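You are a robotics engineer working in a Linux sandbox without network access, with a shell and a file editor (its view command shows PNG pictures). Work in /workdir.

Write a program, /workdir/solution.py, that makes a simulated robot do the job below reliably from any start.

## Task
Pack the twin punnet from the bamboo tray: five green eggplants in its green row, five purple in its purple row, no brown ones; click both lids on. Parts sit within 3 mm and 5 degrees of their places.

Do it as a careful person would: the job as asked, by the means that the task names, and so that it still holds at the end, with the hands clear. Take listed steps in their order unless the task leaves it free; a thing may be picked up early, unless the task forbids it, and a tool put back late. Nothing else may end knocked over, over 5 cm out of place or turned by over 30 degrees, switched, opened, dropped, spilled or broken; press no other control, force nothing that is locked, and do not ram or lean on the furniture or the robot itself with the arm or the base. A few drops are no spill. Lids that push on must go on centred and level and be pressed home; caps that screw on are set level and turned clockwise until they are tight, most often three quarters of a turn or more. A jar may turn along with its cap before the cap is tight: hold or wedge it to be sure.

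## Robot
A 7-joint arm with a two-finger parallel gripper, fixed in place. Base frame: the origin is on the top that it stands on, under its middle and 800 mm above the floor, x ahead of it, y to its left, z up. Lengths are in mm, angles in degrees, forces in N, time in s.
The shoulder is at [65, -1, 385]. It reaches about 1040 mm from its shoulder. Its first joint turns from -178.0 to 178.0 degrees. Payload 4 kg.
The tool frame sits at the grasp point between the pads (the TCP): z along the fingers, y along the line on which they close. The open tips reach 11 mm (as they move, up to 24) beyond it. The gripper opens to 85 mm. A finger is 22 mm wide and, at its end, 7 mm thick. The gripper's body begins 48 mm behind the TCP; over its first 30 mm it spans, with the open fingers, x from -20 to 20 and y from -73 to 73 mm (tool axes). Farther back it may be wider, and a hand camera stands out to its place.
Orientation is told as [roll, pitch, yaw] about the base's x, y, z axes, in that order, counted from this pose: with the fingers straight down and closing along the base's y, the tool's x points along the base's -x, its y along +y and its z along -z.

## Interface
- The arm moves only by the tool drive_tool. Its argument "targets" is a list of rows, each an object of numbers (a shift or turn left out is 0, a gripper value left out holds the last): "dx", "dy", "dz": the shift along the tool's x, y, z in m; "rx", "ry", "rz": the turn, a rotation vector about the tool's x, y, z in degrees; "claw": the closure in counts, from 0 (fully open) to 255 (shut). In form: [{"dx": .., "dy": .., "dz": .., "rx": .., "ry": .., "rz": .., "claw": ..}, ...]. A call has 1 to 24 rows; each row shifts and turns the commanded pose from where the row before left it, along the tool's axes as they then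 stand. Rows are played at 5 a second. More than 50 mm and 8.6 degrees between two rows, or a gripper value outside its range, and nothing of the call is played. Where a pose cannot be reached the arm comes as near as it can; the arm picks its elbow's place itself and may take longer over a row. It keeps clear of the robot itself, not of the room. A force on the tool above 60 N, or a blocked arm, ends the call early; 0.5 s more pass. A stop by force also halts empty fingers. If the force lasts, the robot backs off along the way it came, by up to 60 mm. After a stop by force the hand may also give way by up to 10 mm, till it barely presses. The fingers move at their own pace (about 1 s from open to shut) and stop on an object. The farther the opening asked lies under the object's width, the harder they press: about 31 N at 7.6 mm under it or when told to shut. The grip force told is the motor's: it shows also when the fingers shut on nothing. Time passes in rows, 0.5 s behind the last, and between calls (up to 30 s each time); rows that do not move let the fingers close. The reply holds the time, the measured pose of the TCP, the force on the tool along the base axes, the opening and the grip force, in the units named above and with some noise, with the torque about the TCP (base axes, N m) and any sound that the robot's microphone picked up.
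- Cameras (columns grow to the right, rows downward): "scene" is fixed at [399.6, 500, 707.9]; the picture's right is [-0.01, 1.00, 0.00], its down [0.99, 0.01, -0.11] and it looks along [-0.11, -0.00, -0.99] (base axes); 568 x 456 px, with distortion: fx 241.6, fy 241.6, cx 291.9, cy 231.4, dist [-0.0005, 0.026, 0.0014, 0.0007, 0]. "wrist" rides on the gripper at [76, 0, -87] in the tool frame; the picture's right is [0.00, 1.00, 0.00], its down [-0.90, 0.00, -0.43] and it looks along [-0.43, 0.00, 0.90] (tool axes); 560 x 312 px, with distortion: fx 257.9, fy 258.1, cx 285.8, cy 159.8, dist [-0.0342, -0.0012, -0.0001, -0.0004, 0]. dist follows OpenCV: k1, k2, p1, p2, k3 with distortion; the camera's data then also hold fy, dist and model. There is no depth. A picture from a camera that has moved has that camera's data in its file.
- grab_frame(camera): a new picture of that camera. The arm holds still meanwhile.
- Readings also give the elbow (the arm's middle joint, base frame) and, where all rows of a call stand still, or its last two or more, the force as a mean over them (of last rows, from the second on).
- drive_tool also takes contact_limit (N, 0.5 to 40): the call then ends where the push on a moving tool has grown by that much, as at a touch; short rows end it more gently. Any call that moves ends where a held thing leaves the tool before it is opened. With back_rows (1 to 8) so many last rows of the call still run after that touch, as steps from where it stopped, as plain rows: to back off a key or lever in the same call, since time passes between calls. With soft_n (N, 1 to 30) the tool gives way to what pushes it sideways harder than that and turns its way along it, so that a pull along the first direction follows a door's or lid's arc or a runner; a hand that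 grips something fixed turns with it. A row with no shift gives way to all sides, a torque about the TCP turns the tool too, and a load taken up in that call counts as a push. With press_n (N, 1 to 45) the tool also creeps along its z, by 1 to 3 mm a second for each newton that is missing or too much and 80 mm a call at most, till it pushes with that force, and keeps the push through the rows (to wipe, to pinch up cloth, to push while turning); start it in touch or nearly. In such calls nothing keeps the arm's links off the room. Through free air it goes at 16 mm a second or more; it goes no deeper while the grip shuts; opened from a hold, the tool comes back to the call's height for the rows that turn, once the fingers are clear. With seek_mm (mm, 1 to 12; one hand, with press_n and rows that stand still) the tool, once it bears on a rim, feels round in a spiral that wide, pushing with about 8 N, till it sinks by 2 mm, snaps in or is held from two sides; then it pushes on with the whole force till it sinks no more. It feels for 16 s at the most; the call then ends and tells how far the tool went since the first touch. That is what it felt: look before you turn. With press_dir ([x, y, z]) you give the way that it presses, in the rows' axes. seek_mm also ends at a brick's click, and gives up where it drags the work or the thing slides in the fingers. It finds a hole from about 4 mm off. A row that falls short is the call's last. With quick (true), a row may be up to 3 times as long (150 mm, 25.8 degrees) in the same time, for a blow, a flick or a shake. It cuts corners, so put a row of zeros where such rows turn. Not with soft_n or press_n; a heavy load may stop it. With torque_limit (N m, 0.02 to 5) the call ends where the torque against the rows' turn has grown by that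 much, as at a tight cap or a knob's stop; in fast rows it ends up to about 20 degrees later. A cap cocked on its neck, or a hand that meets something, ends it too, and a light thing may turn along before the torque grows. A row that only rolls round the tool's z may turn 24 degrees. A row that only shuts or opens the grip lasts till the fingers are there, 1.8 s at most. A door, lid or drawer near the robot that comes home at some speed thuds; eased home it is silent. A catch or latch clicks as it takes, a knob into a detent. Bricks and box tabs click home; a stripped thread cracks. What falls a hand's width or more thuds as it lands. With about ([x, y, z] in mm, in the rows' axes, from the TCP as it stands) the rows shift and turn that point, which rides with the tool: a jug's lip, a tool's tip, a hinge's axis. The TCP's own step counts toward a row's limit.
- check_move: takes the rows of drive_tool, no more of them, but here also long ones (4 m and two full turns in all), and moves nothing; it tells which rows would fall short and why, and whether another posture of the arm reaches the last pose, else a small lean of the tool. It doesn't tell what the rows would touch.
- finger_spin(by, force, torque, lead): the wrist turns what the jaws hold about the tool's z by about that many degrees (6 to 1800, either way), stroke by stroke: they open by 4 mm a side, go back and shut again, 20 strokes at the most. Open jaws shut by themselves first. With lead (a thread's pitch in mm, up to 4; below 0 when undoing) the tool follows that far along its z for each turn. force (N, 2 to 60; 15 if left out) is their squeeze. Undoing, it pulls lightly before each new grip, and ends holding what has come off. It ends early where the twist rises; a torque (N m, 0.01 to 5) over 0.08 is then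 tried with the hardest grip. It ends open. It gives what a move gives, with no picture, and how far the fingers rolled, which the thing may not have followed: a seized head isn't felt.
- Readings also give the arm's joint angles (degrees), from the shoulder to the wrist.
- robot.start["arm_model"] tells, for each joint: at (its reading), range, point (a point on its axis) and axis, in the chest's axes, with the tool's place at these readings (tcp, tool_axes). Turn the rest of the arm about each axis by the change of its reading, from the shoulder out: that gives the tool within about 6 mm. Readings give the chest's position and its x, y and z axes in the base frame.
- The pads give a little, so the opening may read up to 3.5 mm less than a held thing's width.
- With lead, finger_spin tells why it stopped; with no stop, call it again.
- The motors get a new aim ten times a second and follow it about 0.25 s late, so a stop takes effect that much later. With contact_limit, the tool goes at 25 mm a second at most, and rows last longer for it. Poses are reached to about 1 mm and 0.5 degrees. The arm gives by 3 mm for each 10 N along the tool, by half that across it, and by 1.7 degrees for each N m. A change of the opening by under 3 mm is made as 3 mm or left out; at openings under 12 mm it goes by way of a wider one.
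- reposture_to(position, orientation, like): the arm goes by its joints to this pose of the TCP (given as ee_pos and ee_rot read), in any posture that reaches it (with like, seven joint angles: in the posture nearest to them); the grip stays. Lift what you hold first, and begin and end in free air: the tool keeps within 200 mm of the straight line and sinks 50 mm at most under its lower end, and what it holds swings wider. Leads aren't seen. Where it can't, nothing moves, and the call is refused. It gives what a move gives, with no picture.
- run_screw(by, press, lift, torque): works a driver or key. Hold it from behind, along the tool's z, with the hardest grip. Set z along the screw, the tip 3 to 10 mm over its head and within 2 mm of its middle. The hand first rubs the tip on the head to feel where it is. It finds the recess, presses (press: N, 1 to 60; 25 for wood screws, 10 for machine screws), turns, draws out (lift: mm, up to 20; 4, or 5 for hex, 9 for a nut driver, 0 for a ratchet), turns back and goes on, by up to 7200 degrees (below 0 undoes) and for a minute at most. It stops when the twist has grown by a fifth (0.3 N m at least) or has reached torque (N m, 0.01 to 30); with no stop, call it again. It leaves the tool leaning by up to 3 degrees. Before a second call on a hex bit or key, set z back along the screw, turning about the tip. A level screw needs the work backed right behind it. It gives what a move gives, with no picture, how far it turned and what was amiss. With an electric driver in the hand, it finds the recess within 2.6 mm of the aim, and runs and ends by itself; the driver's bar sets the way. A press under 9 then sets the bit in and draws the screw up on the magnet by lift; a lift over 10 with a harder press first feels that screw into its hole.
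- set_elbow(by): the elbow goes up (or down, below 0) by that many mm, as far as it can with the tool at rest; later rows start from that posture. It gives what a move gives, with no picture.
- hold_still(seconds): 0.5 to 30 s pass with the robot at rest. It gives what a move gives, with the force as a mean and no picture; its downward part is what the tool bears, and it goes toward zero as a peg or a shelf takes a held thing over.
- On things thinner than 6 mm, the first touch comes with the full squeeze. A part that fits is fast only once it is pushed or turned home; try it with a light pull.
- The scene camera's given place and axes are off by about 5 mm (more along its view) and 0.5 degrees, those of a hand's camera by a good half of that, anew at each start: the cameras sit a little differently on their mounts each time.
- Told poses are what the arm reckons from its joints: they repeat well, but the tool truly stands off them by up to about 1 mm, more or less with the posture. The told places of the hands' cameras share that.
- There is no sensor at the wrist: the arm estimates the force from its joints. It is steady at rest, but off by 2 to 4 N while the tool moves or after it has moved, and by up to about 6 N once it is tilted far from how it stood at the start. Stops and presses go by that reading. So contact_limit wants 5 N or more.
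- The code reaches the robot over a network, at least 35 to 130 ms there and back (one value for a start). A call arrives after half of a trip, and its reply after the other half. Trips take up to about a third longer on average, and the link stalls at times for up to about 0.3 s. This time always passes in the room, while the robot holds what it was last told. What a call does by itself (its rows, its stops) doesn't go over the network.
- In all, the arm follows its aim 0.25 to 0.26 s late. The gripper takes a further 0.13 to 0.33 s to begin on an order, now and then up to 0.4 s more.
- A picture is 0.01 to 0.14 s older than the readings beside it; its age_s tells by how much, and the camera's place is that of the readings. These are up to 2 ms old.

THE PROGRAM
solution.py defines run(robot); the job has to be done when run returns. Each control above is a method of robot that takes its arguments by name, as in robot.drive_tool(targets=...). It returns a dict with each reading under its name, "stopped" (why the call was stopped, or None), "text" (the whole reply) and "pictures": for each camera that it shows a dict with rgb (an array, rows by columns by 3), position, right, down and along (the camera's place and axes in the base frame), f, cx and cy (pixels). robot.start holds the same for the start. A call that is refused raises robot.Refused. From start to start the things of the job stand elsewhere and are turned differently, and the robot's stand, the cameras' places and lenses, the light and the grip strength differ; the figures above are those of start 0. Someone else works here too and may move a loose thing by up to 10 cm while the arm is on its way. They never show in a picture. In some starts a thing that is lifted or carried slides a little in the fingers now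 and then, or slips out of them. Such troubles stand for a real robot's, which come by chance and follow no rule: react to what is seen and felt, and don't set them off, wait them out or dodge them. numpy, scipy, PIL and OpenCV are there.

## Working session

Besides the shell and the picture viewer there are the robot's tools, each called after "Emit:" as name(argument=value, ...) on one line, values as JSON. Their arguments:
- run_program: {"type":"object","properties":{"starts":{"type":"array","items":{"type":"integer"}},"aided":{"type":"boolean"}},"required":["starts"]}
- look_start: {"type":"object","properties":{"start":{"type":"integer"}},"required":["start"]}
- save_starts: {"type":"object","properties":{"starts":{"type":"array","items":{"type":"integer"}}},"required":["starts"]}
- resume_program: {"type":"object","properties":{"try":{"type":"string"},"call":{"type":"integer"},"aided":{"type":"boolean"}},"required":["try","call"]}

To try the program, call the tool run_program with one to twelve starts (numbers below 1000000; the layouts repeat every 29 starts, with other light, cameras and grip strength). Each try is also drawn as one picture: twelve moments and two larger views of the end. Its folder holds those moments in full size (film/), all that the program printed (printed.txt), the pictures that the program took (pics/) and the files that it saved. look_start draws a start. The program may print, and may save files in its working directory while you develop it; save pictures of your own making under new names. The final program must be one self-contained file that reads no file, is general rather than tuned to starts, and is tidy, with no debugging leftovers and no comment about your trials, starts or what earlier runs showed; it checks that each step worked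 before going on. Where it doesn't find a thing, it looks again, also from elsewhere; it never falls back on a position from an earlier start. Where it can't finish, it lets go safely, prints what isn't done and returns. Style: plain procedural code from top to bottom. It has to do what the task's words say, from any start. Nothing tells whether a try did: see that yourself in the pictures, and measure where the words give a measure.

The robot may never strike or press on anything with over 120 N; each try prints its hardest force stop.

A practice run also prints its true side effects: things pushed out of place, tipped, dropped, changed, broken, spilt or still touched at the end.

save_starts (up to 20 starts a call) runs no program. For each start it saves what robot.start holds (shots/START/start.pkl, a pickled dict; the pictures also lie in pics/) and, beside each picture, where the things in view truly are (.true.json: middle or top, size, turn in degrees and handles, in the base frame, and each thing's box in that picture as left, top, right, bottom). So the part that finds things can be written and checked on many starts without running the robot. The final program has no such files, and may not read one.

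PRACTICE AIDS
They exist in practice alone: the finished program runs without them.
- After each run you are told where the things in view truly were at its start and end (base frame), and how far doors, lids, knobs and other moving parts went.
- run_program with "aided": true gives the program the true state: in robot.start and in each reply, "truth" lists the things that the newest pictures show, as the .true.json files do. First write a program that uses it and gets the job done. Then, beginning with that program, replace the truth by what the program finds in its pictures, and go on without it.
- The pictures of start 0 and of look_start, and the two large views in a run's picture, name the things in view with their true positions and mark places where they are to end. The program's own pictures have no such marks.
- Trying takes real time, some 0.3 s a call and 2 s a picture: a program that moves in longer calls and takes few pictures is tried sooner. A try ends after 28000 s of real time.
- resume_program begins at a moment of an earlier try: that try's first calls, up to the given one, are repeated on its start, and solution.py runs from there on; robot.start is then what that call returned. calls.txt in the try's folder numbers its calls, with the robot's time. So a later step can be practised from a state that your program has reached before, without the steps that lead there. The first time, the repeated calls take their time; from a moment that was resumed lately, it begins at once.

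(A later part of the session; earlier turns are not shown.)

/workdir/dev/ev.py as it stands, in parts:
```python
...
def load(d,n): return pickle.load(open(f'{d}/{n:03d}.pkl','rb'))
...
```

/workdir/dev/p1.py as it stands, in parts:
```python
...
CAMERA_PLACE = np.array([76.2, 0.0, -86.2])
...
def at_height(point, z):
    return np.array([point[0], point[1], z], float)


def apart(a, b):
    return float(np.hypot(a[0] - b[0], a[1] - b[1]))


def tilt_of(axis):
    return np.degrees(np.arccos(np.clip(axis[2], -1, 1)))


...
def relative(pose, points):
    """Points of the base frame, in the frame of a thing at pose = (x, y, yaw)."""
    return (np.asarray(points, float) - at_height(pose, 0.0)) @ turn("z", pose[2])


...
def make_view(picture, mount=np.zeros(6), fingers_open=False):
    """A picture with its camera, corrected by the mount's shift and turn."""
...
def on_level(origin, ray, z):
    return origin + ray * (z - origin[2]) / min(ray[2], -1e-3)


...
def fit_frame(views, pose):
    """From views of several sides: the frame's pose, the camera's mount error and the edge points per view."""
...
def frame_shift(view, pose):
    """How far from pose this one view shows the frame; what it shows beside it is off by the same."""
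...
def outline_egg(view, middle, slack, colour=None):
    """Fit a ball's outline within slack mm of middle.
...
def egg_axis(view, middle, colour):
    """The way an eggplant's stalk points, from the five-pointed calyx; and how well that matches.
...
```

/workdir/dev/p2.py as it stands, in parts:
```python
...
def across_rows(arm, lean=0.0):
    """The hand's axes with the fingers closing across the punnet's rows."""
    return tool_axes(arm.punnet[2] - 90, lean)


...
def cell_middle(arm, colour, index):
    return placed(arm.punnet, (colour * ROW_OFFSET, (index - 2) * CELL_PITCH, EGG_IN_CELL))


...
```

```bash
cd /workdir; cat > dev/m037.py <<'E'
import numpy as np
D={
182:((554,17,-180),[(586,101),(524,59),(584,-27),(522,17),(585,-69),(523,101),(586,58),(522,-27),(586,16),(523,-68)],[(585,17),(523,17)]),
183:((415,368,-135),[(377,451),(394,346),(496,330),(363,376),(467,360),(334,406),(407,420),(454,286),(436,389),(423,316)],[(437,390),(393,346)]),
184:((379,404,-135),[(341,485),(357,381),(461,366),(328,411),(432,394),(297,441),(401,426),(418,322),(371,455),(387,352)],[(401,426),(357,382)]),
185:((379,333,-135),[(341,414),(328,341),(433,325),(358,312),(463,295),(299,372),(372,385),(387,281),(402,356),(416,250)],[(401,355),(357,311)]),
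186:((379,333,-135),[(343,416),(357,312),(462,295),(328,341),(432,325),(299,372),(402,355),(418,252),(372,386),(387,282)],[(401,355),(357,311)]),
187:((415,368,-135),[(378,449),(394,347),(497,329),(364,377),(468,360),(333,405),(438,390),(455,286),(408,419),(423,316)],[(437,390),(393,346)]),
188:((503,67,180),[(536,152),(473,110),(534,24),(472,67),(535,-19),(472,153),(535,109),(472,-19),(535,66),(472,24)],[(534,67),(472,67)]),
190:((503,-33,180),[(535,51),(472,-33),(533,-118),(472,9),(534,-75),(472,52),(534,-33),(471,-118),(534,10),(471,-75)],[(534,-33),(472,-33)]),
191:((344,297,-135),[(305,378),(322,276),(396,288),(292,305),(426,260),(260,335),(336,351),(382,215),(366,321),(352,246)],[(366,319),(322,275)]),
192:((344,297,-135),[(306,377),(322,275),(424,257),(292,306),(396,289),(261,335),(335,349),(381,214),(365,319),(351,245)],[(366,319),(322,275)]),
193:((379,333,-135),[(342,415),(358,310),(461,294),(328,341),(433,325),(297,370),(402,355),(418,250),(371,384),(387,282)],[(401,355),(358,311)]),
195:((504,67,180),[(536,152),(472,68),(535,-18),(473,109),(535,25),(472,153),(534,110),(473,-16),(535,68),(471,25)],[(535,67),(473,67)]),
}
for s,(p,e,l) in D.items():
    a=np.radians(p[2]+180); R=np.array([[np.cos(a),-np.sin(a)],[np.sin(a),np.cos(a)]])
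    c=np.array(p[:2],float)
    q=(np.array(e)-c)@R
    side=np.array([1,-1]*5)
    k=np.round(q[:,1]/42.5)
    d=np.c_[q[:,0]-31*side,q[:,1]-42.5*k]
    ok=sorted(k[::2])==[-2,-1,0,1,2]==sorted(k[1::2])
    ql=(np.array(l)-c)@R-[[31,0],[-31,0]]
    print(s,ok,np.round(np.linalg.norm(d,axis=1),1), 'max',np.linalg.norm(d,axis=1).max().round(1),'lids',np.linalg.norm(ql,axis=1).round(1))
E
python3 dev/m037.py; for d in runs/037_*; do echo $d $(wc -c < $d/printed.txt) $(cat $d/printed.txt | head -3); cmp $d/solution.py solution.py; done; head -30 runs/037_start193/calls.txt; grep -c . runs/037_start193/calls.txt
```

```text
182 True [1.4 1.1 1.8 1.  1.  1.  1.8 1.8 1.4 0. ] max 1.8 lids [0. 0.]
183 True [1.  0.9 1.  0.1 0.1 1.  0.1 0.8 1.3 0.1] max 1.3 lids [0.1 0.1]
184 True [1.  1.1 0.2 1.5 2.1 1.2 0.1 0.8 1.  0.1] max 2.1 lids [0.1 0.1]
185 True [1.  1.  2.  1.3 2.  2.2 1.1 0.1 1.5 1.5] max 2.2 lids [0.1 0.1]
186 True [2.4 0.9 1.  1.  1.  2.2 1.1 1.3 1.5 1. ] max 2.4 lids [0.1 0.1]
187 True [1.6 1.3 0.8 1.3 1.  1.2 1.1 1.8 1.5 0.1] max 1.8 lids [0.1 0.1]
188 True [2.  1.1 0.5 0.  1.4 1.  1.1 1.  1.4 0.5] max 2.0 lids [0. 0.]
190 True [1.4 0.  1.  0.5 0.5 0.  0.  1.  0.5 1.1] max 1.4 lids [0. 0.]
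191 True [1.3 0.9 0.9 0.1 1.2 2.  2.  0.2 2.1 1. ] max 2.1 lids [0.1 0.1]
192 True [2.  0.1 2.7 0.9 0.1 1.  0.9 1.5 0.9 1.1] max 2.7 lids [0.1 0.1]
193 True [1.2 1.4 0.8 1.  2.  1.2 1.1 1.3 1.  1. ] max 2.0 lids [0.1 0.9]
195 True [1.  1.4 0.  0.5 0.5 1.4 1.1 2.  1.  2.1] max 2.1 lids [0. 0.]
runs/037_start182 0
runs/037_start183 0
runs/037_start184 0
runs/037_start185 0
runs/037_start186 0
runs/037_start187 0
runs/037_start188 0
runs/037_start190 0
runs/037_start191 0
runs/037_start192 0
runs/037_start193 0
runs/037_start195 0
1 11.9 s reposture_to
2 12.9 s drive_tool
3 12.9 s grab_frame
4 14.7 s drive_tool
5 14.8 s grab_frame
6 18.1 s drive_tool
7 18.2 s grab_frame
8 19.8 s drive_tool
9 19.8 s grab_frame
10 23.0 s drive_tool
11 23.1 s grab_frame
12 25.1 s drive_tool
13 25.2 s grab_frame
14 27.1 s drive_tool
15 27.2 s grab_frame
16 29.3 s drive_tool
17 29.3 s grab_frame
18 30.9 s drive_tool
19 31.0 s grab_frame
20 33.3 s drive_tool
21 33.3 s grab_frame
22 34.5 s drive_tool
23 34.6 s grab_frame
24 35.6 s drive_tool
25 37.4 s drive_tool
26 39.2 s drive_tool
27 40.5 s drive_tool
28 42.7 s drive_tool
29 45.1 s drive_tool
30 47.2 s drive_tool
396
```

View /workdir/runs/037_start193/film.png

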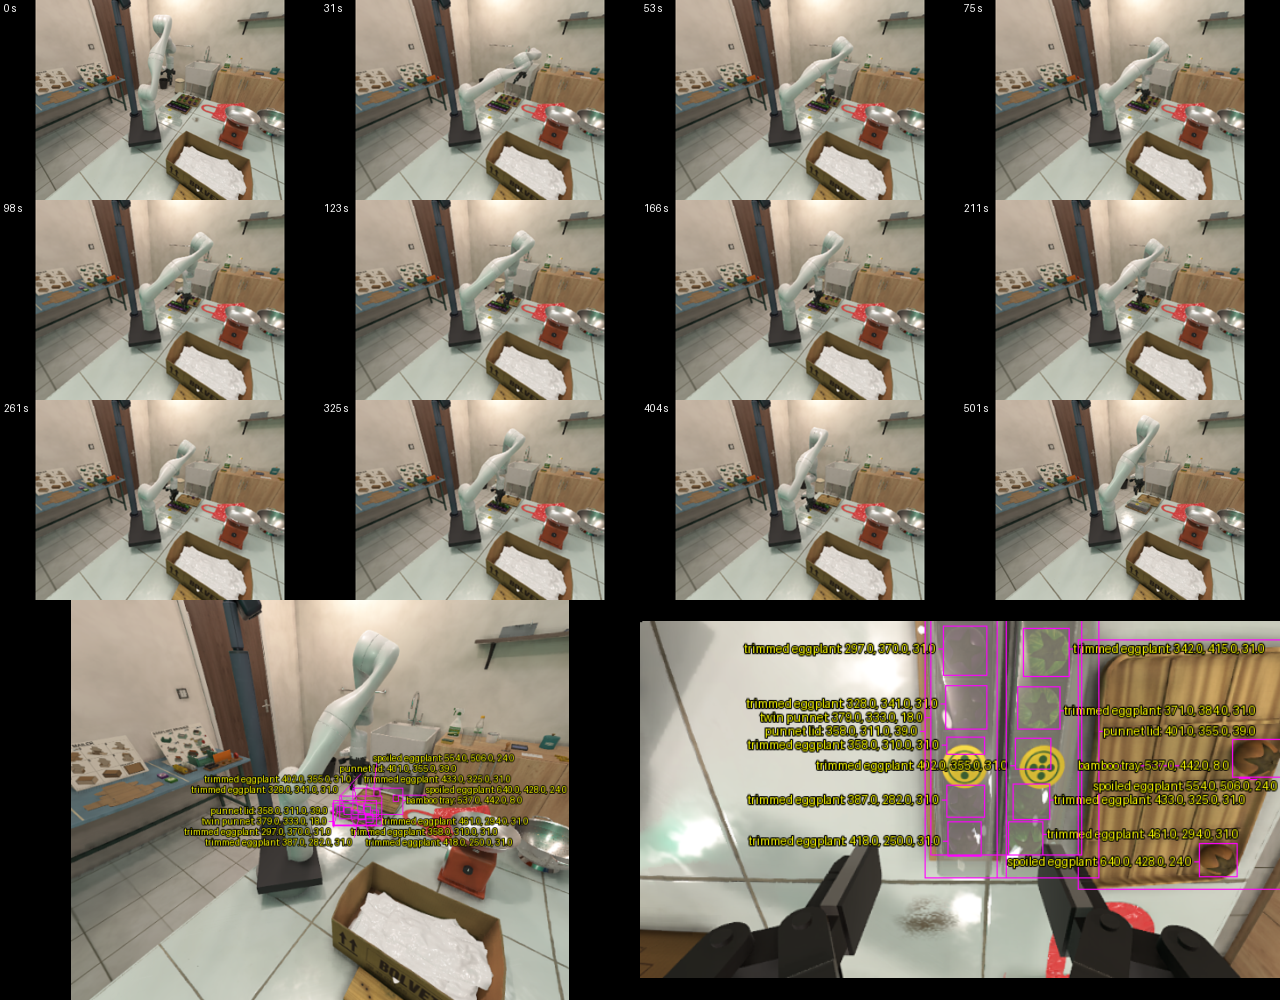

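```bash
cd /workdir; cat dev/replay.py; cat dev/mont.py; for d in runs/037_*; do echo $d $(ls $d/pics/*.png | wc -l) holds $(grep -c hold_still $d/calls.txt) rep $(grep -c reposture $d/calls.txt); done; ls runs/037_start193/pics | head -6; cat runs/037_start193/pics/$(ls runs/037_start193/pics | grep json | sed -n 12p)
```

```text
import sys,glob,json,pickle
sys.path.insert(0,'/workdir/dev')
from final_031 import *
np.set_printoptions(suppress=True,precision=1,linewidth=200)
def pic(f):
    j=json.load(open(f[:-4]+'.json')); j['rgb']=cv2.imread(f)[...,::-1].copy(); return j
def setup(d):
    F=sorted(glob.glob(d+'/pics/*_wrist.png'))[1:]
    V=[make_view(pic(f),fingers_open=True) for f in F[:8]]
    return F,V
if __name__=='__main__':
    d=sys.argv[1]; rough=np.array(eval(sys.argv[2]),float)
    F,V=setup(d)
    P,mount,sup=fit_frame(V,rough); print(P,mount,sup)
    arm=SimpleNamespace(punnet=P)
    for f in F[8:]:
        v=make_view(pic(f),mount)
        if abs(v.place[2]-188)>6: continue
        ax=across_rows(arm)
        for c in (1,-1):
            for i in range(5):
                cell=cell_middle(arm,c,i)
                exp=at_height(cell-60*ax[:,0],102)+ax@CAMERA_PLACE
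                if apart(exp,v.place)<9:
                    ray,share=outline_egg(v,cell,7); m=on_level(v.place,ray,30); st,match=egg_axis(v,m,c); fs=frame_shift(v,P)
                    print(f[-13:-10],c,i,f'{share:.2f}',((m-cell)@turn('z',P[2]))[:2],(fs@turn('z',P[2]))[:2],f'{tilt_of(st):.1f} {match:.2f}')
import sys,pickle,cv2,numpy as np,os
def load(f):
    if f.endswith('pkl'):
        r=pickle.load(open(f,'rb'))
        if 'pictures' in r: r=list(r['pictures'].values())[0]
        if 'picture' in r: r=r['picture']
        return np.array(r['rgb'])[...,::-1].copy()
    return cv2.imread(f)
out=sys.argv[1];k=float(sys.argv[2]);nc=int(sys.argv[3]);ims=[]
crop=[int(x) for x in os.environ['CROP'].split(',')] if 'CROP' in os.environ else None
for f in sys.argv[4:]:
    im=load(f)
    if crop: im=im[crop[1]:crop[3],crop[0]:crop[2]]
    im=cv2.resize(im,None,fx=k,fy=k,interpolation=cv2.INTER_CUBIC)
    cv2.putText(im,'/'.join(f.split('/')[-2:]).replace('.pkl','').replace('start','s'),(5,14),0,0.45,(0,255,255),1);ims.append(im)
H=max(i.shape[0] for i in ims);W=max(i.shape[1] for i in ims)
ims=[cv2.copyMakeBorder(i,0,H-i.shape[0],0,W-i.shape[1],0) for i in ims]
while len(ims)%nc: ims.append(np.zeros_like(ims[0]))
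cv2.imwrite(out,np.vstack([np.hstack(ims[i:i+nc]) for i in range(0,len(ims),nc)]))
runs/037_start182 78 holds 4 rep 1
runs/037_start183 67 holds 0 rep 1
runs/037_start184 67 holds 0 rep 1
runs/037_start185 75 holds 2 rep 1
runs/037_start186 78 holds 2 rep 1
runs/037_start187 69 holds 0 rep 1
runs/037_start188 72 holds 0 rep 2
runs/037_start190 75 holds 0 rep 1
runs/037_start191 75 holds 0 rep 1
runs/037_start192 74 holds 1 rep 1
runs/037_start193 91 holds 5 rep 1
runs/037_start195 72 holds 1 rep 2
000_scene.json
000_scene.png
000_wrist.json
000_wrist.png
004_wrist.json
004_wrist.png
{"position": [413.6, 474.6, 188.1], "right": [0.7092, 0.705, -0.0002], "down": [0.6356, -0.6392, 0.4327], "along": [0.3049, -0.307, -0.9016], "f": 257.9, "cx": 285.8, "cy": 159.8, "fy": 258.1, "dist": [-0.0342, -0.0012, -0.0001, -0.0004, 0], "model": "radial", "age_s": 0.031}
```

```bash
cd /workdir; cp solution.py dev/final_037.py; cp dev/p1.py dev/p1_037.py; cp dev/p2.py dev/p2_037.py
cat > dev/trace.py <<'E'
"""Per-run trace from the final build's pictures: which cell was looked into and what was measured."""
import sys,glob,json,ast
sys.path.insert(0,'/workdir/dev')
from final_037 import *
np.set_printoptions(suppress=True,precision=1,linewidth=200)
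def pic(f):
    j=json.load(open(f[:-4]+'.json')); j['rgb']=cv2.imread(f)[...,::-1].copy(); return j
def trace(d,rough):
    F=sorted(glob.glob(d+'/pics/*_wrist.png'))[1:]
    V=[make_view(pic(f),fingers_open=True) for f in F[:8]]
    P,mount,sup=fit_frame(V,np.array(rough,float))
    arm=SimpleNamespace(punnet=P); out=[]
    for f in F[8:]:
        v=make_view(pic(f),mount); ax=across_rows(arm); tag=None
        rel=relative(P,v.place)
        if abs(v.place[2]-188)<6:
            for c in (1,-1):
                for i in range(5):
                    cell=cell_middle(arm,c,i)
                    exp=at_height(cell-60*ax[:,0],102)+ax@CAMERA_PLACE
                    if apart(exp,v.place)<6:
                        ray,share=outline_egg(v,cell,7); m=on_level(v.place,ray,30); st,match=egg_axis(v,m,c); fs=frame_shift(v,P)
                        o=np.linalg.norm(m-cell-fs); t=tilt_of(st)
                        tag=('G' if c>0 else 'P')+str(i)+('' if share>.35 and o<2 and t<8 and match>.66 else f'!{f[-13:-10]}(s{share:.2f},o{o:.1f},t{t:.0f},m{match:.2f})')
        out.append(tag or ('.' if rel[0]>70 and v.place[2]<230 else 'L' if v.place[2]<300 else 'S'))
    return ' '.join(out)
if __name__=='__main__':
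    src=open(f'/workdir/dev/m{sys.argv[1]}.py').read(); D=ast.literal_eval(src[src.index('D=')+2:src.index('}')+1])
    from multiprocessing import Pool
    with Pool(4) as p: R=p.starmap(trace,[(f'/workdir/runs/{sys.argv[1]}_start{s}',(D[s][0][0],D[s][0][1],D[s][0][2]+180)) for s in D])
    for s,r in zip(D,R): print(s,r)
E
OMP_NUM_THREADS=1 python3 dev/trace.py 037
```

```text
182 S . . P0 . . P1 . . G0!090(s0.90,o2.6,t6,m0.92) G0!093(s0.90,o2.7,t6,m0.93) G0 . . G1 . . G2 . . G3!171(s0.88,o2.1,t3,m0.76) . . P2!192(s0.50,o2.0,t3,m0.94) P2!195(s0.49,o2.3,t3,m0.94) P2!209(s0.75,o2.5,t8,m0.93) P2!212(s0.64,o2.1,t3,m0.94) P2 . . P3 . . P4 . . G4 P0 P1 P2 P3 P4!296(s0.71,o2.1,t3,m0.94) P4 G0 G1 G2 G3!307(s0.85,o2.1,t2,m0.76) G4 L S L L L L L L L S L L L S L L L L L L
183 S . . P0 . . G0 . . P1 . . G1 . . P2 . . G2 . . P3 . . G3 . . G4 . . P4 P0 P1 P2 P3 P4 G0 G1 G2 G3 G4 L S L L L L L L L S L L L L L L
184 S . . G0 . . P0 . . G1 . . P1 . . P2 . . P3 . . G2 . . G3 . . G4 . . P4 P0 P1 P2 P3 P4 G0 G1 G2 G3 G4 L S L L L L L L L S L L L L L L
185 S . . P0 . . P1!068(s0.69,o2.5,t4,m0.94) P1!071(s0.71,o2.8,t6,m0.94) P1 . . G0 . . G1 . . G2 . . G3 . . P2 . . P3 . . P4 . . G4 P0 P1 P2 P3 P4 G0 G1 G2!268(s0.94,o2.0,t3,m0.83) G2 G3 G4 L S L L L L L L L L S L L L S L L L L L L
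186 S . . G0 . . P0 . . G1 . . P1 . . P2!131(s0.74,o2.1,t5,m0.95) P2!135(s0.75,o2.1,t5,m0.95) P2 . . P3 . . G2 . . G3!210(s0.94,o2.0,t2,m0.83) G3!213(s0.93,o2.0,t2,m0.83) G3 . . G4 . . P4 P0 P1 P2 P3 P4 G0 G1 G2 G3 G4 L S L L L L L L L S L L L S L L S L L L L L L
187 S . . G0 . . P0 . . G1 . . P1 . . P2 . . P3 . . G2 . . G3 . . G4 . . P4 P0 P1 P2 P3 P4 G0 G1 G2 G3 G4 L S L L L L L L L L S L L L L L L L
188 S . . P0 . . P1 . . G0 . . G1 . . G2 . . G3 . . P2 . . P3 . . P4 . . G4 P0 P1 P2 P3 P4 G0 G1 G2 G3 G4 L S L L L L L L L S L L L S L L L L L L L
190 S . . G0 . . P0 . . G1 . . P1 . . P2 . . P3 . . G2 . . G3 . . G4 . . P4 P0 P1 P2 P3 P4 G0 G1 G2 G3 G4 L S L L S L L L L L L L S L L L L S L L L L L L
191 S . . P0 . . P1 . . G0 . . G1 . . G2 . . G3 . . P2 . . P3 . . G4 . . P4 P0 P1 P2 P3 P4 G0 G1 G2 G3 G4 L S L L L L L L L S L L S L L L L S L L L L L L
192 S . . L . . L L L . . L . . L . . L . . L . . L . . L . . L . . L L L L L L L L L L L L S L L L L L L L L S L L L S L L L L L L
193 S . . G0 . . G1 . . P0 . . P1!111(s0.61,o2.3,t4,m0.94) P1!114(s0.68,o2.2,t4,m0.94) P1 . . P2 . . P3 P3 . . G2 . . G3 . . G4 . . P4 P0 P1 P2 P3 P3!266(s0.57,o2.6,t9,m0.94) P3!280(s0.72,o4.7,t3,m0.92) P3!284(s0.72,o5.1,t3,m0.93) P3!297(s0.68,o2.6,t5,m0.94) P3!301(s0.75,o2.8,t6,m0.93) P3 P4 G0 G1 G2 G3 G4 P0 P1 P2 P3 P4 G0 G1 G2 G3 G4 L S L L L L L L L S L L L L S L L L L L L
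195 S . . P0 . . G0 . . G1 . . P1 . . P2 . . P3!153(s0.69,o2.1,t8,m0.93) P3!156(s0.65,o2.0,t8,m0.93) . . G2 . . G3 . . G4 . . P4 P0 P1 P2 P3 P4 G0 G1 G2 G3 G4 L S L L L L L L L S L L L S L L L L L L
```

```bash
cd /workdir; python3 - <<'E'
import sys; sys.path.insert(0,'dev')
from trace import *
import importlib.util
s=importlib.util.spec_from_file_location('t','dev/trace.py'); t=importlib.util.module_from_spec(s); s.loader.exec_module(t)
d='runs/037_start192'
F=sorted(t.glob.glob(d+'/pics/*_wrist.png'))[1:]
V=[t.make_view(t.pic(f),fingers_open=True) for f in F[:8]]
for r in [(344,297,45),(346,299,45),(342,295,45)]:
    print(t.fit_frame(V,t.np.array(r,float)))
for f in F[8:16]: print(f, t.pic(f)['position'])
E
F=$(ls runs/037_start190/pics/*_wrist.png | tail -24); python3 dev/mont.py dev/a.png 0.5 5 $F
```

```text
(array([342.6, 296.6,  44.8]), array([ 0.8, -1.3,  6.7, -0. , -0.1,  0.1]), np.float64(102.0))
(array([342.6, 296.6,  44.8]), array([ 0.8, -1.3,  6.7, -0. , -0.1,  0.1]), np.float64(102.0))
(array([342.6, 296.6,  44.8]), array([ 0.8, -1.3,  6.7, -0. , -0.1,  0.1]), np.float64(102.0))
runs/037_start192/pics/023_wrist.png [517.9, 404.6, 357.1]
runs/037_start192/pics/025_wrist.png [415.3, 395.2, 188.2]
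runs/037_start192/pics/028_wrist.png [380.2, 430.1, 162.0]
runs/037_start192/pics/045_wrist.png [368.7, 226.1, 187.7]
runs/037_start192/pics/047_wrist.png [457.4, 357.1, 188.5]
runs/037_start192/pics/049_wrist.png [422.4, 392.4, 162.2]
runs/037_start192/pics/067_wrist.png [339.4, 255.4, 188.6]
runs/037_start192/pics/070_wrist.png [339.1, 255.6, 188.6]
```

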